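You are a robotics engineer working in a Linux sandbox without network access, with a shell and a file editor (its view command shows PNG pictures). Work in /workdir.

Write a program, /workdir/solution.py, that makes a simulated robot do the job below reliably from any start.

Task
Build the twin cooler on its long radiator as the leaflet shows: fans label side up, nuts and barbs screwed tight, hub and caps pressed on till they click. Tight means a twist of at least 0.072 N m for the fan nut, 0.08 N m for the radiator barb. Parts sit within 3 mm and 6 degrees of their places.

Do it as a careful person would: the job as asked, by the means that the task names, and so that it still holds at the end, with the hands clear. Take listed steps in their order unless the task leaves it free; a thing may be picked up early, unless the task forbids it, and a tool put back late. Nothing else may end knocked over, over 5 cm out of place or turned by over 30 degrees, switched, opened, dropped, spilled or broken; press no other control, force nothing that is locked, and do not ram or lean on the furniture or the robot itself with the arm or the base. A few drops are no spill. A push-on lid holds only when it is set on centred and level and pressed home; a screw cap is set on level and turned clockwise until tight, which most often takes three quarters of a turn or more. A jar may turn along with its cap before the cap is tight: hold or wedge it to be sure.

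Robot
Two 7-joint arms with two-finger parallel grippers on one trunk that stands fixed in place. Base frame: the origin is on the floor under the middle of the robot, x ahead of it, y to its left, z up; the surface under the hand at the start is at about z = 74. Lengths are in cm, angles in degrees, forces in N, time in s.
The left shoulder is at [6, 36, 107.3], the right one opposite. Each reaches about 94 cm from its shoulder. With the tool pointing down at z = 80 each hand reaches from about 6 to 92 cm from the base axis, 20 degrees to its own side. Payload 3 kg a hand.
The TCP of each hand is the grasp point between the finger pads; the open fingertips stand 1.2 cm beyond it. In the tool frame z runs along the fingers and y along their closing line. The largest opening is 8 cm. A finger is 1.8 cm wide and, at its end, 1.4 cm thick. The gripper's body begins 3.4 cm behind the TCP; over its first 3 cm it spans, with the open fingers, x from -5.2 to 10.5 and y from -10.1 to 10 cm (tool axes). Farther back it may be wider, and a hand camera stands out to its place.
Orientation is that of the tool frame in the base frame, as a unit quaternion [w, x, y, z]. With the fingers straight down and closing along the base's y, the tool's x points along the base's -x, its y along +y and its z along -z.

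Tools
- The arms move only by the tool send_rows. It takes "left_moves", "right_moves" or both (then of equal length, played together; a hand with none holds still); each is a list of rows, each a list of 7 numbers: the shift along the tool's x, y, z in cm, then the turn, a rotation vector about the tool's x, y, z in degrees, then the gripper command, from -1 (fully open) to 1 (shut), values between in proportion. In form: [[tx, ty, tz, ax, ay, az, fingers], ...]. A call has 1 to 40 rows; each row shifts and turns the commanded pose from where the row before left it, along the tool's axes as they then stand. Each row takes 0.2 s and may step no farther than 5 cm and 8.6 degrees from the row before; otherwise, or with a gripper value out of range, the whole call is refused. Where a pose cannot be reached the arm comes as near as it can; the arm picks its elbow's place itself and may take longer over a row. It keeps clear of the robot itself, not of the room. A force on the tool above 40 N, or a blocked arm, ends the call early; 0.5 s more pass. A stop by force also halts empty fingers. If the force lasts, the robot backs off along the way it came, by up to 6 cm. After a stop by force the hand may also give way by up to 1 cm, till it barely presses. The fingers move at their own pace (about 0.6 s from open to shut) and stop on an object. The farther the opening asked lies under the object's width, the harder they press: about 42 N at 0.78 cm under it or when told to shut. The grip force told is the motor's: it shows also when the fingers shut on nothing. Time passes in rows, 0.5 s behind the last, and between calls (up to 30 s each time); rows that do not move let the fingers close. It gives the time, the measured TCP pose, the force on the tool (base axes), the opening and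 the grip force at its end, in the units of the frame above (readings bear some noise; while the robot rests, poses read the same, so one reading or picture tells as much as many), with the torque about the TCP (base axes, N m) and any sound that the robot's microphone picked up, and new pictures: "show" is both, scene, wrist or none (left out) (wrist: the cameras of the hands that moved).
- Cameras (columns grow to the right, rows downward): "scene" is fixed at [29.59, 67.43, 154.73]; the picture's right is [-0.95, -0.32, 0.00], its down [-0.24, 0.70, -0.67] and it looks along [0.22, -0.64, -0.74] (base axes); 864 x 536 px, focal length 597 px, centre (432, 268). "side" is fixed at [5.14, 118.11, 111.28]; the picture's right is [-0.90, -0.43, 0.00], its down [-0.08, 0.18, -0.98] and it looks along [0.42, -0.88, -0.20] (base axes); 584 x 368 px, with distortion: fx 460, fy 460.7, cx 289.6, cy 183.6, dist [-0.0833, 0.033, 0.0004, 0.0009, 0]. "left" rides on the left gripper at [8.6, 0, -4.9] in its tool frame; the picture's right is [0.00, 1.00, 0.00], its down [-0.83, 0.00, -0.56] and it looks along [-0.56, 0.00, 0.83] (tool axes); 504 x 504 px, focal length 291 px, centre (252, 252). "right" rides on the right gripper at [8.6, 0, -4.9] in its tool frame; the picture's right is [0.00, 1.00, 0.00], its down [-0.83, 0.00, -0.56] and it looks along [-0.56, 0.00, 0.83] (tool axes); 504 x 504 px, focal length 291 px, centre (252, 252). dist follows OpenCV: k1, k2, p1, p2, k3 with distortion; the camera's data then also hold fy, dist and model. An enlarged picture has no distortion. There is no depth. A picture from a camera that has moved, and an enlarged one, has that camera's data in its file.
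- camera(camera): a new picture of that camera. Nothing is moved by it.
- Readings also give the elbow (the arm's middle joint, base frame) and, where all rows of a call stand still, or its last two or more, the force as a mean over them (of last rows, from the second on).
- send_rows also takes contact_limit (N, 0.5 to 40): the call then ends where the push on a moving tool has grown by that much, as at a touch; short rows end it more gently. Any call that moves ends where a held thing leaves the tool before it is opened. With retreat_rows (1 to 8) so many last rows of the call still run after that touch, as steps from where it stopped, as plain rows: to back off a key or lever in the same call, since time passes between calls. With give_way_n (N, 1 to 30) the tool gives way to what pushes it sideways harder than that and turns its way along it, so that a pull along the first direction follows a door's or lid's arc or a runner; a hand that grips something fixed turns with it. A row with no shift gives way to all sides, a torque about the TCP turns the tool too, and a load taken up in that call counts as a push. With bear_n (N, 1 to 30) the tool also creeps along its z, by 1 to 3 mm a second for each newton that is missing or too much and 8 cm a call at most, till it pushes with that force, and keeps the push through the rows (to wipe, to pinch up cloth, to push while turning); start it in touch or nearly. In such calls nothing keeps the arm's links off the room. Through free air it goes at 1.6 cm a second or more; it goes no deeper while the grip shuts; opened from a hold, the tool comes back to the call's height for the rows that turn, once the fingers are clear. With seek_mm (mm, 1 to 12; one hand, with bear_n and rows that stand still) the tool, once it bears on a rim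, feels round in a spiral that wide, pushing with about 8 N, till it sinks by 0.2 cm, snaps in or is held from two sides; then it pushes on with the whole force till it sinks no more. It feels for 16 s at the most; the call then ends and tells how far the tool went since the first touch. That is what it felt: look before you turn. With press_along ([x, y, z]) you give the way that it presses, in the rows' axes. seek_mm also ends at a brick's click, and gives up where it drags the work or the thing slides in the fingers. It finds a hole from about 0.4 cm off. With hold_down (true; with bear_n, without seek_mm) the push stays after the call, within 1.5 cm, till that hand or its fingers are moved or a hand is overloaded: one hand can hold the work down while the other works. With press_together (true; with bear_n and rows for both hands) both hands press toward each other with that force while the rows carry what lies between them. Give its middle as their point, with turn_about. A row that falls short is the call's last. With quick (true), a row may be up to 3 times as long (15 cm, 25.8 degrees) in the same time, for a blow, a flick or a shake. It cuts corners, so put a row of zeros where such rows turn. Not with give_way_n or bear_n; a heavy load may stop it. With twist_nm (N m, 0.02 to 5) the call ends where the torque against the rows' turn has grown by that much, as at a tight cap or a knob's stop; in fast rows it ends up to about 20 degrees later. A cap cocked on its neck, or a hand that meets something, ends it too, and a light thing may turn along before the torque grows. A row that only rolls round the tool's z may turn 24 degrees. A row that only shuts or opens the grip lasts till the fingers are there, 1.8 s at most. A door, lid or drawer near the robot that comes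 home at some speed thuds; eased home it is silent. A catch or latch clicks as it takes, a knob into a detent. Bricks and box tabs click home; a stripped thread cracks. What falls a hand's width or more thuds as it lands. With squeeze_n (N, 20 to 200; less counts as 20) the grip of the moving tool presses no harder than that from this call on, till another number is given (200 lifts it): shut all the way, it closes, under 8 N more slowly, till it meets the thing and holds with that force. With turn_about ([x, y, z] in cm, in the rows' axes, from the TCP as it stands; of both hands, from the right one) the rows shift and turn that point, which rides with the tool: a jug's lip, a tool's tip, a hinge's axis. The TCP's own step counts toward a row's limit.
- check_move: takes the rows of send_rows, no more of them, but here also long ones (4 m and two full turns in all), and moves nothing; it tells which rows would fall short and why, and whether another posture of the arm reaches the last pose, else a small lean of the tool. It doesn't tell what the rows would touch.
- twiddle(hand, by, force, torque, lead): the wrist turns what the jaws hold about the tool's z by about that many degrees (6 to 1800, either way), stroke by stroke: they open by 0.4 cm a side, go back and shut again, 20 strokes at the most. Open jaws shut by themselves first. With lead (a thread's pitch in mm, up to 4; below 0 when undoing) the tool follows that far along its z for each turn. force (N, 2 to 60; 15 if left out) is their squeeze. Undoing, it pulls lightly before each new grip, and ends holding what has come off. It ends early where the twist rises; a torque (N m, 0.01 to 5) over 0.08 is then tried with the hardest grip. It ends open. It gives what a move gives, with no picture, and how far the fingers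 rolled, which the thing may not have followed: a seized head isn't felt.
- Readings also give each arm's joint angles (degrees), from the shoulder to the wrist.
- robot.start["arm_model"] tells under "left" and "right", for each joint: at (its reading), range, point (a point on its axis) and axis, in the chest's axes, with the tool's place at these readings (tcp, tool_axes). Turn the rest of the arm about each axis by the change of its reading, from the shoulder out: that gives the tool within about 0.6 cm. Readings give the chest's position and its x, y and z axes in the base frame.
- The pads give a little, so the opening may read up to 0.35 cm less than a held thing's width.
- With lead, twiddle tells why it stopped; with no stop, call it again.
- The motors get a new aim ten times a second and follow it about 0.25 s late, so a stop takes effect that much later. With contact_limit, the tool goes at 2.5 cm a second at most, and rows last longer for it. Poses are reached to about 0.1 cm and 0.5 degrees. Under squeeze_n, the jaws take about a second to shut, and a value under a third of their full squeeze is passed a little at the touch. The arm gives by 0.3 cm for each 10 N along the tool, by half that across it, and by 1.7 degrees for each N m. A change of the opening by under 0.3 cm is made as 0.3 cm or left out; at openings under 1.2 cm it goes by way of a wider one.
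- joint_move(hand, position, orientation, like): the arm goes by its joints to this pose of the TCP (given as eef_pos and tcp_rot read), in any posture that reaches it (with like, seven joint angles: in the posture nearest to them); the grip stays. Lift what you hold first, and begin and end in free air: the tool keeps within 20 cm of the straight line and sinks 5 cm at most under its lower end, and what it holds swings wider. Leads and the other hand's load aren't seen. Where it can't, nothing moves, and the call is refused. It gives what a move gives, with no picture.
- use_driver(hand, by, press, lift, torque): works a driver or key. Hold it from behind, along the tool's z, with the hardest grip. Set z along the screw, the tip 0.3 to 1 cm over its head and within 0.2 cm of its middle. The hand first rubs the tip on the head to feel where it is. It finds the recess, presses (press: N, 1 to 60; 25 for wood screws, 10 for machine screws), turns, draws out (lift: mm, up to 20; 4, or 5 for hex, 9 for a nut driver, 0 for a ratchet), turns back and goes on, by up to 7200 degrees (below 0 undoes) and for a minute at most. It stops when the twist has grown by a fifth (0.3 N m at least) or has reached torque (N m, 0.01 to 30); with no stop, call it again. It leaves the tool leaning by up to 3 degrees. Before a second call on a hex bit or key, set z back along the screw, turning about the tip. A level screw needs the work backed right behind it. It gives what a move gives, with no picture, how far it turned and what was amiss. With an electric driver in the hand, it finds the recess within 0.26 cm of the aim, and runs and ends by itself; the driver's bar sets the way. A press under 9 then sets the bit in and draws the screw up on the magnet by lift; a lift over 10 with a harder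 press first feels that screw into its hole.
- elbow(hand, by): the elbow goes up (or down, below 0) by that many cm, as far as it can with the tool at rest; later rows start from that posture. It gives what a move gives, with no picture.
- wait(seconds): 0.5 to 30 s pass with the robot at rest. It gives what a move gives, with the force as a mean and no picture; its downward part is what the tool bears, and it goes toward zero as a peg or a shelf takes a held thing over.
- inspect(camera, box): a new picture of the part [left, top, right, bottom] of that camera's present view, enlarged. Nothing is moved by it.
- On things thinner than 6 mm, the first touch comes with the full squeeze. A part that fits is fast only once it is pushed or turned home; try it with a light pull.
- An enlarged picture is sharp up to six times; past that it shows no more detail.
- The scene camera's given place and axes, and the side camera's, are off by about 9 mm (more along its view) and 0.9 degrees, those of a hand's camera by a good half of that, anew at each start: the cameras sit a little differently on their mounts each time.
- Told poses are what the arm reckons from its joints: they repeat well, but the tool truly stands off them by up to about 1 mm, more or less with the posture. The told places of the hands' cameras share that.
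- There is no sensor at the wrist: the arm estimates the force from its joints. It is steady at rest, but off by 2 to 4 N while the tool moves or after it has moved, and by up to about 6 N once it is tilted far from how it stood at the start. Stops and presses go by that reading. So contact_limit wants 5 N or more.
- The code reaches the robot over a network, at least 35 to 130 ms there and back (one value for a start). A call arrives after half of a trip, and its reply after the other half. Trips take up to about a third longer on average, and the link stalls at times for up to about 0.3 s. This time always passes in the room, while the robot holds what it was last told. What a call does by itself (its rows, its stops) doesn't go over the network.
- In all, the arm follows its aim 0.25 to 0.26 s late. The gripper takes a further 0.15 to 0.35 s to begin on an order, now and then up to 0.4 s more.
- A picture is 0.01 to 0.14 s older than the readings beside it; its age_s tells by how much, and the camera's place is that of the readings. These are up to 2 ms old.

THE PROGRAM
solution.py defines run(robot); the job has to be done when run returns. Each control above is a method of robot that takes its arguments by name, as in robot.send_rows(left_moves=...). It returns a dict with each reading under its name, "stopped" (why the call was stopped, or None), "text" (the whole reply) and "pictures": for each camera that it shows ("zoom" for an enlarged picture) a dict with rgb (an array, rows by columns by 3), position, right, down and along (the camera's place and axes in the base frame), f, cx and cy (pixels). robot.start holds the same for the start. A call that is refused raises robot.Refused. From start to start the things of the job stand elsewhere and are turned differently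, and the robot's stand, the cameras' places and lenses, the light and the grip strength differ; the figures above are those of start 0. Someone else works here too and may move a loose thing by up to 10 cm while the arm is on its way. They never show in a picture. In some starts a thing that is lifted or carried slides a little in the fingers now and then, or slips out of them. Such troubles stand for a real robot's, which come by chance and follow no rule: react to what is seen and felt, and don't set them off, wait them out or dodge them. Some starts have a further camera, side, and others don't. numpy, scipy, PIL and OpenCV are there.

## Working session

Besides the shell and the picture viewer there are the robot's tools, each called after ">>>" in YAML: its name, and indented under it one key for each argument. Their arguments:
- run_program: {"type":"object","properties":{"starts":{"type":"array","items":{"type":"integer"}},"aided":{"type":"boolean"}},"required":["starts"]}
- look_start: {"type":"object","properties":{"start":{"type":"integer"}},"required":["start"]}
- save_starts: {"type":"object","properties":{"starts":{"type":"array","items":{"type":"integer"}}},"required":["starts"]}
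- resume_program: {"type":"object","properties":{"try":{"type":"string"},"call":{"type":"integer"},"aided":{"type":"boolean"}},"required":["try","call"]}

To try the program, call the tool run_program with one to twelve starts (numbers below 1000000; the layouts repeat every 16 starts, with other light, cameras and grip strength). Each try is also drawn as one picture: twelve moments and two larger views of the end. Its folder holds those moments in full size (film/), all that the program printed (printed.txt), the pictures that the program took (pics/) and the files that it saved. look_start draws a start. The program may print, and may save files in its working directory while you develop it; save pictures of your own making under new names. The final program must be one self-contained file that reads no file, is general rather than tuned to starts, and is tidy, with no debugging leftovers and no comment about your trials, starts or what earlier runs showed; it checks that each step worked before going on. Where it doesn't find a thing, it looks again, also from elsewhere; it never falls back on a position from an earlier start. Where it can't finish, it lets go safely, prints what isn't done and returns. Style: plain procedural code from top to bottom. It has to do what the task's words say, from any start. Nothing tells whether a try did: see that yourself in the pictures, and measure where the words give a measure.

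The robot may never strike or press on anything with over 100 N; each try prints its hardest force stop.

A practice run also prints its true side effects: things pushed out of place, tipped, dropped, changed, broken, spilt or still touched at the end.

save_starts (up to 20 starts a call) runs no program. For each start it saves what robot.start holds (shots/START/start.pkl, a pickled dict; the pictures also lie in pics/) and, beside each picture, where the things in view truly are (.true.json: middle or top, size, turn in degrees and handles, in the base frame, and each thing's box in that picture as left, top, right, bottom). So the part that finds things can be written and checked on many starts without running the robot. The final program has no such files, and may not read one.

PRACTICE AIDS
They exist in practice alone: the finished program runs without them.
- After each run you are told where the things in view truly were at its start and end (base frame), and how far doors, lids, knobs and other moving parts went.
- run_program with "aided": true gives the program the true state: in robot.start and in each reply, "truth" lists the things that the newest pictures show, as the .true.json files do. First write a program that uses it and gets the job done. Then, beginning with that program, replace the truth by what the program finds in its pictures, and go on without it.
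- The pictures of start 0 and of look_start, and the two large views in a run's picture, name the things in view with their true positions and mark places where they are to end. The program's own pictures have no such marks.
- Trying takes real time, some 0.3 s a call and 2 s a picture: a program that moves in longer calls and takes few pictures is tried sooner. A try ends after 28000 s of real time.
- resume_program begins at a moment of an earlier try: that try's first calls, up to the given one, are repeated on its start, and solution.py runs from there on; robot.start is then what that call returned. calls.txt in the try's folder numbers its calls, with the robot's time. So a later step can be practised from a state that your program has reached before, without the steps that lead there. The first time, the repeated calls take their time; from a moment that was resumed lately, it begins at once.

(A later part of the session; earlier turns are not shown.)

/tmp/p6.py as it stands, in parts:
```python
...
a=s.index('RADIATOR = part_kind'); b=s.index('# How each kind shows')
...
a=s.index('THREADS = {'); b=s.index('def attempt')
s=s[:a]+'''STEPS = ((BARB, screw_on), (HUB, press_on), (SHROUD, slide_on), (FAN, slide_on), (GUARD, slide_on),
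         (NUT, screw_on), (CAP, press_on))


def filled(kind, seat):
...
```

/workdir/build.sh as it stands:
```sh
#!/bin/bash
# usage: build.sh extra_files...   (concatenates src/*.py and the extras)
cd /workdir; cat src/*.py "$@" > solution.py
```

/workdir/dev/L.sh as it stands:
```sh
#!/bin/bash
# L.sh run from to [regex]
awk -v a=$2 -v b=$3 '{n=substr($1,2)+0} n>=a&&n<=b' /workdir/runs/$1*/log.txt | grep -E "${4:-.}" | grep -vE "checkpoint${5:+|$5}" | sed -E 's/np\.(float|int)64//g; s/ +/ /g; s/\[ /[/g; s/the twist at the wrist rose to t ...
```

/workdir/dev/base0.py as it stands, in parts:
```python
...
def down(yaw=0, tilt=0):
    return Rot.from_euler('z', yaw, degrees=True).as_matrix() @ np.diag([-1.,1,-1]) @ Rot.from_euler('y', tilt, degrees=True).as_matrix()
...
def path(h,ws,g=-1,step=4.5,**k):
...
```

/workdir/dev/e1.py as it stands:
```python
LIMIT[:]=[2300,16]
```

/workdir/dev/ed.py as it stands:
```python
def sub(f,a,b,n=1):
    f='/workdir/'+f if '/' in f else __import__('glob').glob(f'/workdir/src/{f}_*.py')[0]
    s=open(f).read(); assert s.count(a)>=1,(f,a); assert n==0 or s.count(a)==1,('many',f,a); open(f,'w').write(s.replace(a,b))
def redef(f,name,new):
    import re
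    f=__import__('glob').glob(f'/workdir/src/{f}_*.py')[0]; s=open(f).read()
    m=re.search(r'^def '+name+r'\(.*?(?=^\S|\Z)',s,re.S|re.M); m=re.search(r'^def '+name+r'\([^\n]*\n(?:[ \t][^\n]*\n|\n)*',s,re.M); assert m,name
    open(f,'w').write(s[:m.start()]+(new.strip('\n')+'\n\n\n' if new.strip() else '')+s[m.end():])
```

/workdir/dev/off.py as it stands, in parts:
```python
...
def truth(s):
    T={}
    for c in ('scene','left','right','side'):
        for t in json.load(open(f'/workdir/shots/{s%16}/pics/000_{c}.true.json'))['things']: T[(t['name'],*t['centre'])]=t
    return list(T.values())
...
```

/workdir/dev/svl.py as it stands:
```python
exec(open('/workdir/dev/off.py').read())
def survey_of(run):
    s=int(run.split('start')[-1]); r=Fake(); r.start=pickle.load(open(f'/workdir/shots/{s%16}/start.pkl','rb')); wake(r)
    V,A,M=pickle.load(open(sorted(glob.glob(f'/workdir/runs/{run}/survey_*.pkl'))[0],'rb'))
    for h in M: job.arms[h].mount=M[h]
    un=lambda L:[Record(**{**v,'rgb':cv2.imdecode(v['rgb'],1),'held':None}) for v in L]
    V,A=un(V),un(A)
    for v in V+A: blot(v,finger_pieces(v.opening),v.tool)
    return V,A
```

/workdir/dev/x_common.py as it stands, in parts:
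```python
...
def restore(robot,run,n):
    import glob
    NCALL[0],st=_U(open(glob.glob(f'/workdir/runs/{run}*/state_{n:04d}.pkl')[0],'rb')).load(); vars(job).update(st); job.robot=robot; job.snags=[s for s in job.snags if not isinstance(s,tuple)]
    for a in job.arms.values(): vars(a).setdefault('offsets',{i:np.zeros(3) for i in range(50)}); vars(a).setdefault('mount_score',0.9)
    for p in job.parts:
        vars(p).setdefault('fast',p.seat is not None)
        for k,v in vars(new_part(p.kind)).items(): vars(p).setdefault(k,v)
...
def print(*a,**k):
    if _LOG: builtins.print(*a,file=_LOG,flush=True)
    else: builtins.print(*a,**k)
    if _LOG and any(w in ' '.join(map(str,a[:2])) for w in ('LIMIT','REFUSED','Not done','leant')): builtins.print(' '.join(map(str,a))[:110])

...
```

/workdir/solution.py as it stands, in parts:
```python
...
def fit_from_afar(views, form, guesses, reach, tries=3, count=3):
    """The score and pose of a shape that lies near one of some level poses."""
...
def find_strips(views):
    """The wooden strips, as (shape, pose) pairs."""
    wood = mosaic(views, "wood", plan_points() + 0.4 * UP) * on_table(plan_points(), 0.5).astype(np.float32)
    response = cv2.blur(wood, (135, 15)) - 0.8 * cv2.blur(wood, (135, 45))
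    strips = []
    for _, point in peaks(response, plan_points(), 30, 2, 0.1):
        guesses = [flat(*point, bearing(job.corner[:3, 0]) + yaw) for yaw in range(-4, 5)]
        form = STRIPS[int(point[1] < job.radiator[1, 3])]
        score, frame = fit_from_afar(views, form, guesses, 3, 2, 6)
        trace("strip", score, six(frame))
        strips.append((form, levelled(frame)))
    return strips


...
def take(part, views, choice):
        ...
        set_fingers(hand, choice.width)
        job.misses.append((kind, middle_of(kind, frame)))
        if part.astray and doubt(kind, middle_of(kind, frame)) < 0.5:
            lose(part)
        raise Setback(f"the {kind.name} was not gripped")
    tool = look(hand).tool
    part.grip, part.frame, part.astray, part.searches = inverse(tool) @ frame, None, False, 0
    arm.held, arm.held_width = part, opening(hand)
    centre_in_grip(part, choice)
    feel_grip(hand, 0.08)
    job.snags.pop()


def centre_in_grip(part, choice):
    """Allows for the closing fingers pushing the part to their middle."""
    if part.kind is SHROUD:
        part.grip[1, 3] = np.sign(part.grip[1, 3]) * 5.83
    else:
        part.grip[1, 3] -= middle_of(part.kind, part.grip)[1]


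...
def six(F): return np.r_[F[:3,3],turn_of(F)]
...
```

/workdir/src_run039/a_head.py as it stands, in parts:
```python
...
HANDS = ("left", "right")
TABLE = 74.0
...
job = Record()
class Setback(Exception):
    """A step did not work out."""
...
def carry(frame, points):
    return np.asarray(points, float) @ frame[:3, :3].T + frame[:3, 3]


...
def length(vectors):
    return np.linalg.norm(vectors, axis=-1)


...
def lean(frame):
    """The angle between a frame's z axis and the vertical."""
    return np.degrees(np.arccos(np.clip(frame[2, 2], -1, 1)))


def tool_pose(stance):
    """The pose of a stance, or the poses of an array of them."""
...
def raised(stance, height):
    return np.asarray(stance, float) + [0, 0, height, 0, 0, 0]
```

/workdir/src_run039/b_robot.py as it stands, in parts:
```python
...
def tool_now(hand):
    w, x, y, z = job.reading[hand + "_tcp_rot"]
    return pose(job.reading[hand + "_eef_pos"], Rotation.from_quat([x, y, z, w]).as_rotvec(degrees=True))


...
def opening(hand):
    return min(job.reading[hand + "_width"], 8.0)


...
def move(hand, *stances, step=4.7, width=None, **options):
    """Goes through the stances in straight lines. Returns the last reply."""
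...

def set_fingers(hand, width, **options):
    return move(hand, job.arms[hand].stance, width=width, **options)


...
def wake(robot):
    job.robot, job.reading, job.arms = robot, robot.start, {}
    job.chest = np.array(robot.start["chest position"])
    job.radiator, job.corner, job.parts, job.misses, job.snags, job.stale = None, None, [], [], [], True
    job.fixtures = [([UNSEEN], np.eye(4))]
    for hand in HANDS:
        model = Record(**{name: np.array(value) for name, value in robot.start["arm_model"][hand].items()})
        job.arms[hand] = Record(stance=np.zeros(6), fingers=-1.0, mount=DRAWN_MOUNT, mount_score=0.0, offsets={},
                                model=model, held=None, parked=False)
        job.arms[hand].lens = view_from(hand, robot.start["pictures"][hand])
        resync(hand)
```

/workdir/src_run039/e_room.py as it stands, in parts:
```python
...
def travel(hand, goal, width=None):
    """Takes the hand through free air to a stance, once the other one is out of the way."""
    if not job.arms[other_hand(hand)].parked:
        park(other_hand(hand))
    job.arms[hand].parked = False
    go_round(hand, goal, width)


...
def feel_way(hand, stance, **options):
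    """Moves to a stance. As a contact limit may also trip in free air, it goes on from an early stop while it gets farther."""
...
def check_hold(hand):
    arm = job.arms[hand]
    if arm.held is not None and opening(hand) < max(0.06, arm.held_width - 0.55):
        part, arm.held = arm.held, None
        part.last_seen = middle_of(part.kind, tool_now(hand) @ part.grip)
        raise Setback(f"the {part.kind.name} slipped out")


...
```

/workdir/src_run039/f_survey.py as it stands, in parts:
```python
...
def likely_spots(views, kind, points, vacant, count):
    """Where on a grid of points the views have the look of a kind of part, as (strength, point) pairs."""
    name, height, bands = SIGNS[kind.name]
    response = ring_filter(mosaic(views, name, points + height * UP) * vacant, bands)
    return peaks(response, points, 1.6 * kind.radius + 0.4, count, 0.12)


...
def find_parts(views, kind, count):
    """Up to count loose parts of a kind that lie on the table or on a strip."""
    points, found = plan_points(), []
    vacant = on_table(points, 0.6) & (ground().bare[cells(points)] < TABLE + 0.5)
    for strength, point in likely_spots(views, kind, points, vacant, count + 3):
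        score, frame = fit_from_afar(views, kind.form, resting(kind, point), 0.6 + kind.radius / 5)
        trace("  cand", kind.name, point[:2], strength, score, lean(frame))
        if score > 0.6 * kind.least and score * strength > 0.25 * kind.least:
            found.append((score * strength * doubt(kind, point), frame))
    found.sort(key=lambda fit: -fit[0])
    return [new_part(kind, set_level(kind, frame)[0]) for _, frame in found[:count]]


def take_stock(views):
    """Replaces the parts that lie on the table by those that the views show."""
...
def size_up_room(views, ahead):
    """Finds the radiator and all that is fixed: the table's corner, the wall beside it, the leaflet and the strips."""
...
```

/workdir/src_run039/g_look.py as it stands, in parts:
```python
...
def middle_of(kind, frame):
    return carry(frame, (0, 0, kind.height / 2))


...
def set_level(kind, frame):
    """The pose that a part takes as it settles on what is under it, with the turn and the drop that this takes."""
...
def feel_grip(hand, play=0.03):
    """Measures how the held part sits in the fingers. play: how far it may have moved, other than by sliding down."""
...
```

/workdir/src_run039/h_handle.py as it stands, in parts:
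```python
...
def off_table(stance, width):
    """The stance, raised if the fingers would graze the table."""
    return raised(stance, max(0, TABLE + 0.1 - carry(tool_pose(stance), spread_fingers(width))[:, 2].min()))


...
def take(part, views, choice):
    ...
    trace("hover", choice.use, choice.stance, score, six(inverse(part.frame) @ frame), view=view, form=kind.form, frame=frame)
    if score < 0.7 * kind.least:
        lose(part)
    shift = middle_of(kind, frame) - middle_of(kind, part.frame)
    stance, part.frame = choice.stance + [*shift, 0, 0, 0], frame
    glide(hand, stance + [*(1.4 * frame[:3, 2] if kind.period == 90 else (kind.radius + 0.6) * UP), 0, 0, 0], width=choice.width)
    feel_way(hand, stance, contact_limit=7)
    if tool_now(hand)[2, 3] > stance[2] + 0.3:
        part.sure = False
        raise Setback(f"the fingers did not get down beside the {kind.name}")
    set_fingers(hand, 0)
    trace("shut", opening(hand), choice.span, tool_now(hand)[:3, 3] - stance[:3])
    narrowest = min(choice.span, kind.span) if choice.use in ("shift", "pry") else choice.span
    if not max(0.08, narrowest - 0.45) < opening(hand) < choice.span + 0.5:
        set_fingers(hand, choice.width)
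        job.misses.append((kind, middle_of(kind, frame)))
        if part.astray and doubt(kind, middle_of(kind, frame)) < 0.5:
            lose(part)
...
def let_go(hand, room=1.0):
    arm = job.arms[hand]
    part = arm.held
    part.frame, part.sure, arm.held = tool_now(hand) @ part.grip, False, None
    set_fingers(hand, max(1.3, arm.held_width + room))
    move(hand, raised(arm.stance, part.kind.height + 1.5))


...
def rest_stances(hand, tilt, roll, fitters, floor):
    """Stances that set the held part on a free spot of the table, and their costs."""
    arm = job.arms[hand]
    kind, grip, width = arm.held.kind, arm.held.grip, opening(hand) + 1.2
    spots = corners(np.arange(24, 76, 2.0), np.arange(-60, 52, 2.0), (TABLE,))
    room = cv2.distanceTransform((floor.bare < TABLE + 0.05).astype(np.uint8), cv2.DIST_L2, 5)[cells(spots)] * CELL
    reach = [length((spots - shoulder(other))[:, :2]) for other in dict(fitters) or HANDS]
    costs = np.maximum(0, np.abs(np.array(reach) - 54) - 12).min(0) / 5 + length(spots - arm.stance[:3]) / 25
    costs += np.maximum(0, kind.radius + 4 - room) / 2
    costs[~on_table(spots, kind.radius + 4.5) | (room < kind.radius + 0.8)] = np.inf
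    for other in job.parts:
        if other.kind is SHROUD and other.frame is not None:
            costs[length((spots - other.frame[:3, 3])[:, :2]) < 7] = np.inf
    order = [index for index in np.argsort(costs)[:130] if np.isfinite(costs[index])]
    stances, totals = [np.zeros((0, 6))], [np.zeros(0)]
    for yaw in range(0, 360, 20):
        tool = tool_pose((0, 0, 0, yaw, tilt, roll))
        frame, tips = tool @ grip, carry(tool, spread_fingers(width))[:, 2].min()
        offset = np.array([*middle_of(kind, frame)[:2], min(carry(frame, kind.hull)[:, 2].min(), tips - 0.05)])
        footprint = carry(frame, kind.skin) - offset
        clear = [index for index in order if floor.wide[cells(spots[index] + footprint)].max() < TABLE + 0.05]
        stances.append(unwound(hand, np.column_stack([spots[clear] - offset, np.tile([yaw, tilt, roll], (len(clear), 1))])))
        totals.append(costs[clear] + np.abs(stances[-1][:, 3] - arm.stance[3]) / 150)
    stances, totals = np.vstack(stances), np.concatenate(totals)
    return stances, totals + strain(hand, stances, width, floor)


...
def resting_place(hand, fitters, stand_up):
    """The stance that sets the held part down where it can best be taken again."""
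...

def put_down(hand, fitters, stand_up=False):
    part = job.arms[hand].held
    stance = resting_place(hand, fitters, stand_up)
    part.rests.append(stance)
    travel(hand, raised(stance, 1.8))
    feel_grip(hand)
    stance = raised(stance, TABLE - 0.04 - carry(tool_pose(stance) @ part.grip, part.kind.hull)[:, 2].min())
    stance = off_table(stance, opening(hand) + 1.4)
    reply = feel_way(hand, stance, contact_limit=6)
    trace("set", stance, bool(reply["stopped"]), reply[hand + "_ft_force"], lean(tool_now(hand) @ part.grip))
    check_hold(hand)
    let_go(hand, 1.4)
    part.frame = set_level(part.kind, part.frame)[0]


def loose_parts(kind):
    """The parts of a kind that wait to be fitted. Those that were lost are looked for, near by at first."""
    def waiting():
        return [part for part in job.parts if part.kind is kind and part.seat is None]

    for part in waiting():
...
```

```bash
cd /workdir; p(){ echo "== $1"; W=200 dev/L.sh 039_start$1 $2 $3 . "cand|ends|ELBOW|mount" | cut -c1-230; }; p 211 171 177; p 211 524 534; p 211 706 716; p 215 677 687; p 223 60 74; p 223 1428 1438
```

```text
== 211
[171] twiddle 1.33 None 2 [-0.21 -0.04 0.25 -120.05 0.15 -0.03] 2.94
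[173] twiddle 1.0 None 2 [-0.16 -0.07 0.10 -119.95 0.06 -0.09] 2.97
[175] HARD twiddle stopped: the force on the tool passed its limit at 40 N (the readings are from after the stop); the commanded pose is no L [-28.8 -61.3 -0.8 159.1 -0.6 82.2 0.9] R [-17.2 28.4 35.5 
[175] twiddle 1.0 the force on the tool passed its limit at 40 N (the readings are from after the stop); the commanded pose is now the measured one 0 [0.00 0.01 0.11 0.04 0.11 0.00] 1.86
[177] twiddle 0.66 None 2 [-0.18 -0.15 0.18 -120.21 -0.06 0.09] 3.06
== 211
[524] study fan 0.80 0.08 [56.44 -26.69 73.96] 0.01
[524] plan fan [('left', 0), ('right', 0)] right ('right', 'fit', 0, (-0.16))
[528] hover fit [56.44 -26.69 76.66 90.72 0.00 -0.01] 0.70 [-0.03 -0.03 -0.01 -0.02 -0.13 -0.10]
[531] HARD send_rows stopped in row 1 (right hand): the force on the tool passed its limit at 40 N (the readings are from after the stop); th L [-28.9 -61.2 -0.7 158.9 -0.5 82.4 0.9] R [8.2 28.7 1.8 1
[531] NOT ARRIVED right [-0.00 -0.08 -0.02 -0.48 -0.16 0. ] [2.8, -0.2, 0.4] ['time: 888.4', "right joints allow a turn about the tool's z of: [240.0, -170.0]", 'head pan, tilt: [-5.3, 53.3]', 'stops 
[531] shut 3.93 4.0 [0.03 -0.02 0.01]
== 211
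[710] radiator 5 0.48 0.38 [-0.01 -0.00 0. -0.03 0.01 -0.05] 73.94
[712] set on guard 0.00 False [4.0, -2.2, 1.3]
[713] HARD send_rows stopped in row 1 (right hand): the force on the tool passed its limit at 40 N (the readings are from after the stop); th L [-28.9 -61.5 -0.6 159.2 -0.5 82.2 0.9] R [30.4 24.7 -0.6
[713] NOT ARRIVED right [0.00 0.00 -0.01 -0.20 0.10 -0.10] [3.7, -1.9, -0.3] ['time: 1043.8', "right joints allow a turn about the tool's z of: [70.0, -330.0]", 'head pan, tilt: [-5.3, 53.3]', 'stops 
== 215
[678] study guard 0.51 0.15 [47.14 3.93 73.92 ] 0.00
[678] plan guard [('right', 0), ('left', 0)] right ('right', 'fit', 0, (-0.45))
[682] hover fit [47.14 3.93 75.74 218.65 0.00 0.00] 0.48 [-0.10 0.03 -0.05 -0.03 -0.01 0.01]
[684] HARD send_rows stopped in row 1 (right hand): the force on the tool passed its limit at 40 N (the readings are from after the stop); th L [-28.3 -61.2 -1.1 158.9 -0.8 82.4 1. ] R [40.6 35.8 3.1 
[684] NOT ARRIVED right [-0.10 -0.03 -0.02 0.00 -0.00 -0.13] [-1.0, 1.3, 3.4] ['time: 1022.8', "right joints allow a turn about the tool's z of: [330.0, -70.0]", 'stops so far: 1, the hardest at 40 N'
[685] shut 2.67 2.8 [-0.09 -0.04 0.03 ]
== 223
[63] study barb 0.51 0.20 [25.86 -39.68 74.99] 89.96
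[63] study barb 0.51 0.20 [25.86 -39.68 74.99] 89.96
[63] plan barb [('right', 0), ('left', 0)] right ('right', 'turn', (1), (4.45))
[68] hover turn [26.92 -38.33 75.46 51.81 47. 0. ] 0.66 [0.06 0.03 -0.02 0.05 0.12 29.94]
[70] HARD send_rows stopped in row 1 (right hand): the force on the tool passed its limit at 40 N (the readings are from after the stop); th L [-29. -61.4 -0.5 159.1 -0.6 82.3 0.8] R [11.1 19.5 -0.6 1
[70] NOT ARRIVED right [0.07 -0.07 -0.06 -0.11 0.12 0.03] [0.7, -1.6, -0.5] ['time: 95.6', "right joints allow a turn about the tool's z of: [190.0, -220.0]", 'stops so far: 1, the hardest at 40 N', '
[71] shut 1.85 2.0 [0.04 -0.03 0.11 ]
[73] grip barb 0.67 [-0.03 -0.00 0.00 -0.31 0.97 -0.62] 91.06
== 223
[1428] grip cap 0.61 [-0.16 0.01 0.09 -0.05 0.9 -0.03 ] 90.00
[1434] grip cap 0.81 [0.17 -0.00 -0.08 -0.12 0.85 -0.29] 89.98
[1435] HARD send_rows stopped in row 1 (right hand): the force on the tool passed its limit at 40 N (the readings are from after the stop); th L [-29. -61.3 -0.6 159. -0.4 82.4 0.8] R [4.4 30.5 0.2 12
[1435] NOT ARRIVED right [-0.01 -0.00 -0.00 0.00 -0.09 0.28] [1.3, 0.0, 2.0] ['time: 2676.7', "right joints allow a turn about the tool's z of: [330.0, -70.0]", 'stops so far: 2, the hardest at 40 N',
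[1435] set [48.4 -31.98 75.54 180. -29.81 -0.19] True [1.3, 0.0, 2.0] 89.90
```

```bash
cd /workdir; grep -a -h "HARD" runs/039_*/log.txt runs/030_*/log.txt runs/027_*/log.txt | sed 's/ the force on the tool passed.* L / L /' | cut -c1-220; echo; grep -a -c "head pan" runs/039_*/log.txt runs/030_*/log.txt | grep -v ":0"; grep -a -h "head pan" runs/039_start211/log.txt | head -3 | cut -c1-600; grep -a -c ELBOW runs/039_*/log.txt | grep -v ":0"; grep -a ELBOW runs/039_start2{11,15,23}/log.txt | head -12 | cut -c1-160; grep -n "def strain" -B2 -A40 src/e_room.py | cut -c1-220
```

```text
[175] HARD twiddle stopped: L [-28.8 -61.3  -0.8 159.1  -0.6  82.2   0.9] R [ -17.2   28.4   35.5  137.   -41.4   24.8 -133.4]
[531] HARD send_rows stopped in row 1 (right hand): L [-28.9 -61.2  -0.7 158.9  -0.5  82.4   0.9] R [  8.2  28.7   1.8 132.4  -1.8  19.2 -79.3]
[713] HARD send_rows stopped in row 1 (right hand): L [-28.9 -61.5  -0.6 159.2  -0.5  82.2   0.9] R [ 30.4  24.7  -0.6 126.4   0.3  28.7  83.8]
[684] HARD send_rows stopped in row 1 (right hand): L [-28.3 -61.2  -1.1 158.9  -0.8  82.4   1. ] R [  40.6   35.8    3.1  120.2   -4.5   24.  -171.5]
[70] HARD send_rows stopped in row 1 (right hand): L [-29.  -61.4  -0.5 159.1  -0.6  82.3   0.8] R [ 11.1  19.5  -0.6 159.9 -40.6  47.4  -0.8]
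[1435] HARD send_rows stopped in row 1 (right hand): L [-29.  -61.3  -0.6 159.   -0.4  82.4   0.8] R [   4.4   30.5    0.2  127.4    3.    51.9 -177.7]
[206] HARD send_rows stopped in row 1 (right hand): L [-28.8 -61.2  -0.8 158.9  -0.7  82.3   0.9] R [-13.9  33.2  -4.6 126.6 -81.3  35.8 -33. ]
[438] HARD send_rows stopped in row 1 (right hand): L [-29.  -61.2  -0.6 158.9  -0.4  82.4   0.6] R [  5.7  19.5  -0.1 150.4   8.6  34.    3.8]
[627] HARD send_rows stopped in row 1 (right hand): L [-28.9 -61.2  -0.7 158.9  -0.5  82.4   0.7] R [ 28.1  23.3  -1.5 128.8   1.2  28.2 -18.6]
[1236] HARD send_rows stopped in row 1 (right hand): L [-28.8 -61.3  -0.7 159.1  -0.5  82.3   0.7] R [  -1.1   36.9    2.9  116.3   19.7   35.8 -135.2]
[101] HARD joint_move stopped (right hand): L [-28.9 -61.2  -0.6 159.   -0.5  82.3   0.8] R [ -21.8   40.6    3.    87.1   -4.7   65.6 -185.9]
[188] HARD send_rows stopped in row 1 (right hand): L [-28.9 -61.6  -0.6 159.2  -0.4  82.1   1. ] R [ -20.7   19.8    3.3  149.9  121.6   23.6 -164.1]
[1189] HARD send_rows stopped in row 1 (right hand): L [-28.8 -61.3  -0.6 159.1  -0.6  82.3   0.8] R [  14.1   24.7    0.8  141.   112.8   21.4 -153.1]

runs/039_start211/log.txt:3
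[162] sought 0.418 [-0.253 -0.17   0.418 -1.452  0.28   0.044] ['the right tool went since the first touch: [-0.23, -0.15, -0.02]', 'head pan, tilt: [-5.3, 53.3]']
[531] NOT ARRIVED right [-0.009 -0.08  -0.02  -0.485 -0.166  0.   ] [2.8, -0.2, 0.4] ['time: 888.4', "right joints allow a turn about the tool's z of: [240.0, -170.0]", 'head pan, tilt: [-5.3, 53.3]', 'stops so far: 2, the hardest at 40 N', 'stopped in row 1 (right hand): the force on the tool passed its limit at 40 N (the readings are from after the stop); the commanded pose is now the measured one']
[713] NOT ARRIVED right [ 0.008  0.006 -0.01  -0.204  0.104 -0.102] [3.7, -1.9, -0.3] ['time: 1043.8', "right joints allow a turn about the tool's z of: [70.0, -330.0]", 'head pan, tilt: [-5.3, 53.3]', 'stops so far: 3, the hardest at 40 N', 'stopped in row 1 (right hand): the force on the tool passed its limit at 40 N (the readings are from after the stop); the commanded pose is now the measured one']
runs/039_start210/log.txt:5
runs/039_start211/log.txt:7
runs/039_start219/log.txt:4
runs/039_start223/log.txt:1
runs/039_start211/log.txt:[82] ELBOW send_rows 12.908 [ -8.1  36.1  -2.2 120.7   0.5  22.9  89.7] [ 61.95 -46.49  75.35]
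runs/039_start211/log.txt:[83] ELBOW send_rows 12.908 [ -8.   36.2  -2.3 120.3   0.5  23.7  89.7] [ 61.96 -46.49  75.34]
runs/039_start211/log.txt:[211] ELBOW send_rows 12.598 [-11.4  24.3  -0.9 134.6   1.   21.1  70.8] [ 55.68 -46.94  79.17]
runs/039_start211/log.txt:[213] ELBOW send_rows 12.318 [-11.4  27.7  -0.9 133.7   1.2  18.6  70.6] [ 55.67 -46.93  76.97]
runs/039_start211/log.txt:[214] ELBOW send_rows 12.108 [-11.4  30.4  -0.8 132.9   1.4  16.8  70.4] [ 55.68 -46.94  75.27]
runs/039_start211/log.txt:[215] ELBOW send_rows 12.108 [-11.4  30.4  -0.8 132.8   1.4  16.8  70.4] [ 55.67 -46.95  75.25]
runs/039_start211/log.txt:[218] ELBOW send_rows 12.308 [-11.2  28.1  -1.  133.6   1.4  18.4  70.4] [ 55.66 -46.96  76.73]
runs/039_start223/log.txt:[142] ELBOW send_rows 12.921 [ -22.9   31.8   38.5  133.2  -44.1   28.1 -147.3] [ 52.73 -18.29  78.91]
171-
172-
173:def strain(hand, stances, width, floor, gap=0.02):
174-    """How awkward each stance is; infinite where it is out of reach, by the other arm, or the arm would touch something."""
175-    stances = np.asarray(stances, float).reshape(-1, 6)
176-    frames, costs = tool_pose(stances), np.full(len(stances), np.inf)
177-    ends = frames[:, None, :3, 3] - np.array([0, 18])[:, None] * frames[:, None, :3, 2]
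178-    own, across = (length((ends - shoulder(side))[..., :2]).min(1) for side in (hand, other_hand(hand)))
179-    chosen = np.flatnonzero((length(stances[:, :3] - shoulder(hand)) < 100) & (across > 38))
180-    chosen = chosen[hand_clear(frames[chosen], np.broadcast_to(width, len(stances))[chosen], floor, gap)]
181-    if len(chosen):
182-        awkward, angles = postures(hand, stances[chosen])
183-        costs[chosen] = np.where(forearm_clear(hand, angles, floor), awkward, np.inf)
184-    snags = sum(apart(stances, snag.stance) < snag.size for snag in job.snags if snag.hand == hand)
185-    return costs + np.maximum(0, 48 - across) / 8 + np.maximum(0, own - across - 12) / 8 + 3 * snags
186-
187-
188-def load_of(hand):
189-    part = job.arms[hand].held
190-    return None if part is None else carry(part.grip, part.kind.skin)
191-
192-
193-def outer_points(hand):
194-    """Points on the hand and its load, in the tool frame."""
195-    return np.vstack([BODY_POINTS, *spread_fingers([0.2, 8])] + ([] if job.arms[hand].held is None else [load_of(hand)]))
196-
197-
198-def cruising(hand, stance, height=CRUISE):
199-    """The stance, raised till the hand and its load are above a height."""
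200-    return raised(stance, max(0, height - stance[2] - (outer_points(hand) @ tool_pose(stance)[2, :3]).min()))
201-
202-
203-def roomy(hand, stance, floor):
204-    """The stance, or the nearest one beside it at which the hand is clear."""
205-    stances = stance + SIDESTEPS
206-    return stances[hand_clear(tool_pose(stances), 8, floor, 0.6, load_of(hand)).argmax()]
207-
208-
209-def routes(hand, goal, floor):
210-    """Ways to get over a goal, the plainest first: a stance above the hand, and the postures from there on.
211-
212-    Both ends keep away from the wall and the leaflet. The roundabout ways draw the arm in and turn the wrist there."""
213-    start, ends, floor = job.arms[hand].stance, [], with_margins(floor.bare, 3.8, 3.8)
```

```bash
cd /workdir; python3 - <<'E'
exec(open('/workdir/dev/ed.py').read())
redef('b','set_fingers','''def set_fingers(hand, width):
    """Opens or shuts the fingers, and again if a stop halts them."""
    for _ in range(3):
        if not move(hand, job.arms[hand].stance, width=width)["stopped"]:
            break
''')
sub('f','likely_spots(views, kind, points, vacant, count + 3)','likely_spots(views, kind, points, vacant, 9)')
sub('b','''    job.radiator, job.corner, job.parts, job.misses, job.snags, job.stale = None, None, [], [], [], True
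''','''    job.radiator, job.corner, job.stale = None, None, True
    job.parts, job.misses, job.snags, job.bumps = [], [], [], []
''')
sub('h','''        part.sure = False
        raise Setback(f"the fingers did not''','''        part.sure, job.stale = False, True
        raise Setback(f"the fingers did not''')
sub('h','''    costs += np.maximum(0, kind.radius + 4 - room) / 2
''','''    costs += np.maximum(0, kind.radius + 4 - room) / 2 + 8 * sum(length((spots - bump)[:, :2]) < 12 for bump in job.bumps)
''')
redef('h','put_down','''def put_down(hand, fitters, stand_up=False):
    """Sets the held part on the table, and elsewhere if it meets something on its way down."""
    part = job.arms[hand].held
    for _ in range(3):
        stance = resting_place(hand, fitters, stand_up)
        part.rests.append(stance)
        travel(hand, raised(stance, 1.8))
        feel_grip(hand)
        stance = raised(stance, TABLE - 0.04 - carry(tool_pose(stance) @ part.grip, part.kind.hull)[:, 2].min())
        stance = off_table(stance, opening(hand) + 1.4)
        reply = feel_way(hand, stance, contact_limit=6)
        trace("set", stance, bool(reply["stopped"]), tool_now(hand)[2, 3] - stance[2], lean(tool_now(hand) @ part.grip))
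        check_hold(hand)
        if tool_now(hand)[2, 3] < stance[2] + 0.3:
            break
        job.bumps.append(stance[:3])
        job.stale = True
    let_go(hand, 1.4)
    part.frame = set_level(part.kind, part.frame)[0]
''')
E
grep -n "set_fingers" src/*.py; grep -n "def travel" -A32 src/e_room.py | cut -c1-200
cat > dev/t_stock.py <<'E'
exec(open('/workdir/dev/svl.py').read())
import os
trace=lambda *a,**k:None
N={'radiator barb':'barb','fan hub':'hub','fan shroud':'shroud','radiator fan':'fan','finger guard':'guard','fan nut':'nut','stud cap':'cap'}
R=sorted(glob.glob('/workdir/runs/03[789]_*'))
sat=[]
for d in R:
    V,A=survey_of(os.path.basename(d)); sat.append([np.mean([(v.rgb.min(2)>250).mean() for v in V if v.hand==h]) for h in HANDS]+[np.mean([np.median(v.rgb) for v in V if v.hand==h]) for h in HANDS])
sat=np.array(sat); pick=list(np.argsort(-sat[:,:2].max(1))[:6])+list(np.argsort(sat[:,2:].min(1))[:4])
for i in pick[int(sys.argv[1])::2]:
    run=os.path.basename(R[i]); V,A=survey_of(run); s=int(run.split('start')[-1]); t0=time.time()
    size_up_room(V,A); take_stock(V); bad=[]
    for t in truth(s):
        if t['name'] in N:
            d=min([length(middle_of(p.kind,p.frame)[:2]-t['centre'][:2]) for p in job.parts if p.kind.name==N[t['name']]],default=99)
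            if d>0.6: bad.append((N[t['name']],round(d,1)))
    print(run,sat[i],len(job.parts),bad,round(time.time()-t0),flush=True)
E
export OMP_NUM_THREADS=1 OPENBLAS_NUM_THREADS=1; python3 dev/t_stock.py 0 > /tmp/a 2>&1 & python3 dev/t_stock.py 1 > /tmp/b 2>&1; wait; cat /tmp/a /tmp/b
```

```text
src/b_robot.py:88:def set_fingers(hand, width):
src/g_look.py:7:        set_fingers(hand, width)
src/h_handle.py:156:    set_fingers(hand, 0)
src/h_handle.py:160:        set_fingers(hand, choice.width)
src/h_handle.py:185:    set_fingers(hand, max(1.3, arm.held_width + room))
259:def travel(hand, goal, width=None):
260-    """Takes the hand through free air to a stance, once the other one is out of the way."""
261-    if not job.arms[other_hand(hand)].parked:
262-        park(other_hand(hand))
263-    job.arms[hand].parked = False
264-    go_round(hand, goal, width)
265-
266-
267-def set_off(hand, goal, width, least):
268-    """Rises and steps aside to where a clear route of at least so many postures begins. Returns those that follow."""
269-    arm, floor = job.arms[hand], ground()
270-    checks = max(opening(hand), width or 0), floor, with_margins(floor.bare, 2.4, 2.4)
271-    ways = (way for way in routes(hand, goal, floor) if len(way[1]) >= least and swings_clear(hand, way[1], *checks))
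272-    for up, (first, *angles) in islice(ways, 4):
273-        for stance in (raised(arm.stance, up[2] - arm.stance[2]), up):
274-            if apart(stance, arm.stance) > 0.01:
275-                glide(hand, stance, width=width)
276-        if np.abs(joints_now(hand) - first).max() < 3 or swings_clear(hand, [joints_now(hand), *angles], *checks):
277-            return angles
278-        trace("start off", hand, joints_now(hand) - first, first)
279-    return []
280-
281-
282-def go_round(hand, goal, width):
283-    """Rises straight up, swings over the goal, high enough for wherever the radiator may be, and sinks straight down."""
284-    arm, goal = job.arms[hand], unwound(hand, goal)
285-    ways = (set_off(hand, goal, width, least) for least in (2, 3, 4))
286-    if not any(angles and all(swing(hand, posture) for posture in angles) for angles in ways):
287-        job.snags.append(Record(hand=hand, stance=goal, size=6))
288-        raise Setback(f"there is no free way for the {hand} hand")
289-    if length((goal - arm.stance)[:2]) > 0.5:
290-        glide(hand, raised(goal, arm.stance[2] - goal[2]), contact_limit=12)
291-    low = cruising(hand, goal)[2] > goal[2] + 0.01
039_start222 [  0.229   0.001 225.917 114.167] 17 [] 36
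039_start215 [  0.001   0.    153.333 118.25 ] 17 [('barb', np.float64(0.7))] 27
039_start219 [  0.001   0.    127.167  87.75 ] 17 [] 26
039_start212 [  0.      0.    109.583  69.917] 17 [('barb', np.float64(0.6))] 27
037_start176 [  0.      0.    115.167  81.583] 17 [] 28
037_start178 [  0.      0.002 135.583 110.333] 17 [] 28
038_start206 [  0.      0.001 116.75  103.25 ] 17 [] 27
038_start190 [  0.      0.001 136.25   99.75 ] 17 [] 28
038_start201 [  0.      0.    116.083  80.   ] 17 [] 26
039_start221 [  0.001   0.    125.5    83.167] 17 [] 29
```

```bash
cd /workdir; sed -i "s/job.snags=\[s for s in job.snags if not isinstance(s,tuple)\]/job.snags=[s for s in job.snags if not isinstance(s,tuple)]; vars(job).setdefault('bumps',[])/" dev/x_common.py; ./build.sh dev/x_common.py dev/e1.py; python3 -m py_compile solution.py && echo ok; cat final.py
```

```text
ok
import glob, re, ast, sys
s=''.join(open(f).read() for f in sorted(glob.glob('/workdir/src/*.py')))
s=s.replace('trace("SETBACK", setback)','print(f"Setback: {setback}")')
s=s.replace('    for view in views:\n        trace("study"','    trace("study"')
s=re.sub(r'^ *(if [^\n]*: )?(trace|checkpoint|keep_log|note_search)\([^\n]*\n','',s,flags=re.M)
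s=s.rstrip('\n')+'\n'
tree=ast.parse(s)
assert not re.search(r'\b(trace|checkpoint|keep_log|note_search|six|extra|report|open)\(',s)
names=[n.name for n in tree.body if isinstance(n,(ast.FunctionDef,ast.ClassDef))]+[t.id for n in tree.body if isinstance(n,ast.Assign) for tt in n.targets for t in ast.walk(tt) if isinstance(t,ast.Name)]
print('unused:',[n for n in names if len(re.findall(r'\b'+n+r'\b',s))<2],'dupes:',{n for n in names if names.count(n)>1})
print('lines',s.count('\n'),'longest',max(map(len,s.split('\n'))),'over 130:',sum(len(l)>130 for l in s.split('\n')))
open(sys.argv[1] if len(sys.argv)>1 else '/workdir/solution.py','w').write(s)
```

>>> run_program:
  starts: [222,233]

```text
start 222: the program ran to its end; ended at 2551 s after 1377 calls; force stops 0; side effects: none; picture: runs/040_start222/film.png
truly, at the start (base frame, cm): long radiator middle [63.2, -12.0, 77.7], turned -100.0 degrees; fan shroud middle [45.0, -4.1, 74.5], turned -96.0 degrees; radiator fan middle [64.3, 13.3, 75.2], turned -89.0 degrees; finger guard middle [46.2, 10.7, 74.7], turned -88.0 degrees; fan shroud middle [42.0, -20.0, 74.5], turned -88.0 degrees; radiator fan middle [60.2, -39.3, 75.2], turned -98.0 degrees; finger guard middle [43.8, -37.2, 74.7], turned -83.0 degrees; radiator barb middle [60.6, -56.7, 75.0], turned 165.0 degrees; radiator barb middle [41.8, -56.1, 75.0], turned -18.0 degrees; fan hub middle [80.6, 18.8, 74.8], turned -173.0 degrees; fan nut middle [53.5, 24.5, 75.2], turned 44.0 degrees; fan nut middle [73.4, 24.9, 74.8], turned -18.0 degrees; fan nut middle [73.6, 15.3, 74.8], turned -107.0 degrees; fan nut middle [36.9, 10.7, 74.8], turned 68.0 degrees; stud cap middle [73.9, -47.6, 74.6], turned 137.0 degrees; stud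 cap middle [51.5, -53.4, 74.6], turned 0.0 degrees
truly, at the end (base frame, cm): long radiator middle [63.1, -11.5, 77.7], turned -100.0 degrees; fan shroud middle [64.3, -5.0, 77.5], turned 170.0 degrees; radiator fan middle [64.3, -5.0, 79.2], turned -10.0 degrees; finger guard middle [64.3, -4.9, 81.2], turned -100.0 degrees; fan shroud middle [62.1, -16.8, 77.5], turned -10.0 degrees; radiator fan middle [62.1, -16.7, 79.2], turned 169.0 degrees; finger guard middle [62.0, -16.7, 81.2], turned 80.0 degrees; radiator barb middle [58.0, -24.6, 78.7], turned 170.0 degrees; radiator barb middle [63.1, -25.5, 78.7], turned -91.0 degrees; fan hub middle [65.7, 2.4, 78.0], turned -100.0 degrees; fan nut middle [60.1, 1.1, 81.5], turned 87.0 degrees; fan nut middle [70.4, -0.8, 81.5], turned -57.0 degrees; fan nut middle [66.3, -22.9, 81.5], turned 89.0 degrees; fan nut middle [56.0, -21.0, 81.5], turned -130.0 degrees; stud cap middle [57.9, -10.7, 81.5], turned -111.0 degrees; stud cap middle [68.2, -12.6, 81.5], turned 146.0 degrees

start 233: the program ran to its end; ended at 2590 s after 1377 calls; force stops 0; side effects: none; picture: runs/040_start233/film.png
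truly, at the start (base frame, cm): long radiator middle [70.6, -3.2, 77.7], turned 84.0 degrees; fan shroud middle [49.8, 4.0, 74.5], turned -92.0 degrees; radiator fan middle [69.6, 21.5, 75.2], turned -18.0 degrees; finger guard middle [48.0, 18.5, 74.7], turned -92.0 degrees; fan shroud middle [49.6, -11.8, 74.5], turned -19.0 degrees; radiator fan middle [88.0, -33.9, 75.2], turned -103.0 degrees; finger guard middle [48.0, -29.7, 74.7], turned 29.0 degrees; radiator barb middle [66.4, -23.3, 75.0], turned -139.0 degrees; radiator barb middle [55.5, -48.0, 75.0], turned -26.0 degrees; fan hub middle [76.0, 39.4, 74.8], turned 95.0 degrees; fan nut middle [51.9, 27.7, 74.8], turned -114.0 degrees; fan nut middle [67.6, 38.5, 74.8], turned 102.0 degrees; fan nut middle [59.1, 11.1, 74.8], turned -140.0 degrees; fan nut middle [59.4, 28.1, 74.8], turned 161.0 degrees; stud cap middle [76.3, -48.9, 74.6], turned 179.0 degrees; stud cap middle [81.5, -22.0, 74.6], turned -78.0 degrees
truly, at the end (base frame, cm): long radiator middle [70.5, -2.8, 77.7], turned 85.0 degrees; fan shroud middle [71.0, 2.6, 77.5], turned -5.0 degrees; radiator fan middle [69.9, -9.4, 79.2], turned -5.0 degrees; finger guard middle [70.0, -9.4, 81.2], turned 175.0 degrees; fan shroud middle [69.9, -9.4, 77.5], turned 85.0 degrees; radiator fan middle [70.9, 2.5, 79.2], turned -95.0 degrees; finger guard middle [71.0, 2.5, 81.2], turned 175.0 degrees; radiator barb middle [74.3, 10.7, 78.7], turned 162.0 degrees; radiator barb middle [69.1, 11.2, 78.7], turned -161.0 degrees; fan hub middle [69.2, -16.9, 78.0], turned -95.0 degrees; fan nut middle [76.6, 7.3, 81.5], turned 18.0 degrees; fan nut middle [66.2, 8.3, 81.5], turned -170.0 degrees; fan nut middle [74.7, -15.1, 81.5], turned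 -128.0 degrees; fan nut middle [64.2, -14.2, 81.5], turned -32.0 degrees; stud cap middle [65.3, -2.2, 81.5], turned -2.0 degrees; stud cap middle [65.1, -3.7, 81.5], turned -16.0 degrees
```

```bash
cd /workdir; uptime; nproc; ps aux --sort=-%cpu | head -8 | cut -c1-170; for d in runs/040_* runs/039_*; do echo $d $(ls -l --time-style=+%H:%M $d/state_*.pkl | awk '{print $6}' | tr '\n' ' ') end $(stat -c %y $d/film.png | cut -c12-16); done; grep -a -E "SETBACK|HARD" runs/040_*/log.txt | cut -c1-120; grep -a -h "^\[[0-9]*\] set \[" runs/040_*/log.txt | awk '{printf "%s ", $(NF-1)}'; python3 final.py
```

```text
 15:02:43 up 21:07,  0 users,  load average: 0.05, 0.09, 0.08
2
USER       PID %CPU %MEM    VSZ   RSS TTY      STAT START   TIME COMMAND
root      9761  0.6  0.0      0     0 ?        I    04:17   4:23 [kdamond.0]
root         1  0.5  0.3  67308 15004 ?        S<Ll Dec24   6:45 /process_api --firecracker-init --addr 0.0.0.0:2024 --max-ws-buffer-size 32768 --block-local-connections 
root     16468  0.0  0.0      0     0 ?        I    13:13   0:02 [kworker/1:2-virtio_vsock]
root     17142  0.0  0.0      0     0 ?        I    14:14   0:00 [kworker/0:0-cgroup_pidlist_destroy]
root     17285  0.0  0.0      0     0 ?        I    15:00   0:00 [kworker/0:2-virtio_vsock]
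root        15  0.0  0.0      0     0 ?        I    Dec24   0:09 [rcu_preempt]
runs/040_start222 13:36 13:43 13:50 13:53 13:54 13:55 13:56 13:58 13:59 14:01 14:13 14:24 14:25 14:38 14:51 14:53 14:55 14:57 end 00:00
runs/040_start233 13:36 13:45 13:50 13:54 13:55 13:57 13:58 14:00 14:01 14:03 14:16 14:28 14:39 14:51 14:53 14:55 14:57 end 00:00
runs/039_start208 11:20 11:28 11:34 11:39 11:43 11:45 11:46 11:48 11:49 11:51 11:53 11:55 12:08 12:20 12:35 12:54 12:58 13:02 13:09 end 00:00
runs/039_start209 11:21 11:26 11:27 11:28 11:29 11:35 11:41 11:43 11:45 11:46 11:47 11:49 11:50 11:52 11:53 11:56 12:09 12:23 12:37 12:55 13:01 13:07 13:13 end 00:00
runs/039_start210 11:21 11:30 11:36 11:38 11:39 11:41 11:43 11:45 11:48 11:50 12:04 12:17 12:31 12:31 12:51 12:55 13:00 13:07 end 00:00
runs/039_start211 11:22 11:33 11:39 11:41 11:42 11:44 11:46 11:47 11:50 11:53 12:06 12:18 12:31 12:48 12:53 12:58 13:02 end 00:00
runs/039_start212 11:20 11:31 11:32 11:34 11:40 11:42 11:44 11:46 11:48 11:50 11:51 11:53 12:06 12:21 12:33 12:35 12:54 13:01 13:07 13:14 end 00:00
runs/039_start214 11:20 11:30 11:37 11:40 11:41 11:44 11:46 11:48 11:51 11:54 12:08 12:24 12:40 13:01 13:08 13:15 13:20 end 00:00
runs/039_start215 11:20 11:30 11:38 11:41 11:43 11:45 11:46 11:49 11:51 11:53 12:11 12:23 12:27 12:28 12:29 12:29 12:43 13:04 13:11 13:17 13:22 end 00:00
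runs/039_start216 11:22 11:33 11:39 11:41 11:42 11:45 11:47 11:48 11:50 11:53 12:08 12:22 12:38 12:57 13:01 13:07 13:13 end 00:00
runs/039_start219 11:22 11:30 11:36 11:38 11:40 11:41 11:42 11:45 11:47 11:47 11:51 12:03 12:16 12:28 12:47 12:51 12:55 12:58 end 00:00
runs/039_start221 11:21 11:31 11:36 11:37 11:40 11:41 11:43 11:45 11:47 11:49 11:49 11:52 12:04 12:07 12:20 12:29 12:34 12:52 12:56 13:00 13:04 end 00:00
runs/039_start222 11:22 11:33 11:35 11:35 11:36 11:36 11:37 11:38 11:38 11:39 11:40 11:40 11:41 end 00:00
runs/039_start223 11:21 11:30 11:35 11:38 11:39 11:40 11:42 11:46 11:49 11:51 12:05 12:18 12:32 12:51 12:55 13:10 13:14 end 00:00
runs/040_start222/log.txt:[845] SETBACK the nut is not where it was
0.023 -0.03 0.05 0.062 0.033 0.021 -0.015 0.079 0.009 0.012 -0.015 0.018 -0.001 -0.016 -0.005 -0.007 0.029 0.049 -0.04 0.017 0.045 0.027 -0.002 0.028 -0.014 0.005 unused: [] dupes: set()
lines 2227 longest 144 over 130: 19
```

```bash
cd /workdir; python3 - <<'E'
exec(open('/workdir/dev/ed.py').read())
sub('h','''        reply = feel_way(hand, stance, contact_limit=6)
        trace("set", stance, bool(reply["stopped"]), ''','''        feel_way(hand, stance, contact_limit=6)
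        trace("set", stance, ''')
E
python3 final.py; python3 - <<'E'
import ast,builtins,symtable
s=open('/workdir/solution.py').read(); g={}; exec(compile(s,'s','exec'),g)
def walk(t):
    for y in t.get_symbols():
        if y.is_global() and y.is_referenced() and y.get_name() not in g and not hasattr(builtins,y.get_name()): print('UNDEFINED',t.get_name(),y.get_name())
    for c in t.get_children(): walk(c)
walk(symtable.symtable(s,'s','exec'))
for f in ast.parse(s).body:
    if isinstance(f,ast.FunctionDef):
        N=[n for n in ast.walk(f) if isinstance(n,ast.Name)]
        u={n.id for n in N if isinstance(n.ctx,ast.Store)}|{a.arg for a in f.args.args}
        u-={n.id for n in N if isinstance(n.ctx,ast.Load)}|{'_'}
        if u: print('unused',f.name,u)
E
grep -n -E "#|print\(" solution.py | cut -c1-150
```

```text
unused: [] dupes: set()
lines 2227 longest 144 over 130: 19
UNDEFINED top x
UNDEFINED top y
UNDEFINED top at
UNDEFINED top far
UNDEFINED top way
UNDEFINED top piece
UNDEFINED top z
UNDEFINED top side
unused find_strips {'score'}
unused centre_in_grip {'choice'}
unused slide_on {'way'}
25:# ---------------------------------------------------------------- poses
93:# ---------------------------------------------------------------- arms and cameras
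253:# ---------------------------------------------------------------- fitting a shape to the edges in pictures
497:# ---------------------------------------------------------------- the parts, each with its origin under its middle
611:# How each kind shows from high up: its look, the height of that, and the rings round its middle that have it or lack it.
670:# ---------------------------------------------------------------- reach and clearance
1004:# ---------------------------------------------------------------- the survey from high up
1274:# ---------------------------------------------------------------- measuring from near by
1647:# ---------------------------------------------------------------- taking and setting down
1652:# The uses of the grips that are tried in turn, and the slimmer margin that the arm keeps for them as a last resort.
1974:# ---------------------------------------------------------------- fitting the parts
2158:# ---------------------------------------------------------------- the job
2174:        print(f"Setback: {setback}")
2227:            print(f"Not done: {missing} of {kind.count} of the {kind.name}s not fitted.")
```

```bash
cd /workdir; python3 - <<'E'
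exec(open('/workdir/dev/ed.py').read())
sub('f','''        score, frame = fit_from_afar(views, form, guesses, 3, 2, 6)
        trace("strip", score, six(frame))''','''        _, frame = fit_from_afar(views, form, guesses, 3, 2, 6)''')
sub('h','    centre_in_grip(part, choice)\n    feel_grip','    centre_in_grip(part)\n    feel_grip')
sub('h','def centre_in_grip(part, choice):','def centre_in_grip(part):')
E
python3 final.py; grep -n "centre_in_grip" solution.py; python3 -c "exec(open('/workdir/solution.py').read()); print('loads', run)"; cp solution.py solution_final_041.py
```

```text
unused: [] dupes: set()
lines 2227 longest 144 over 130: 19
1812:    centre_in_grip(part)
1817:def centre_in_grip(part):
loads <function run at 0x7fb41ad2fe20>
```

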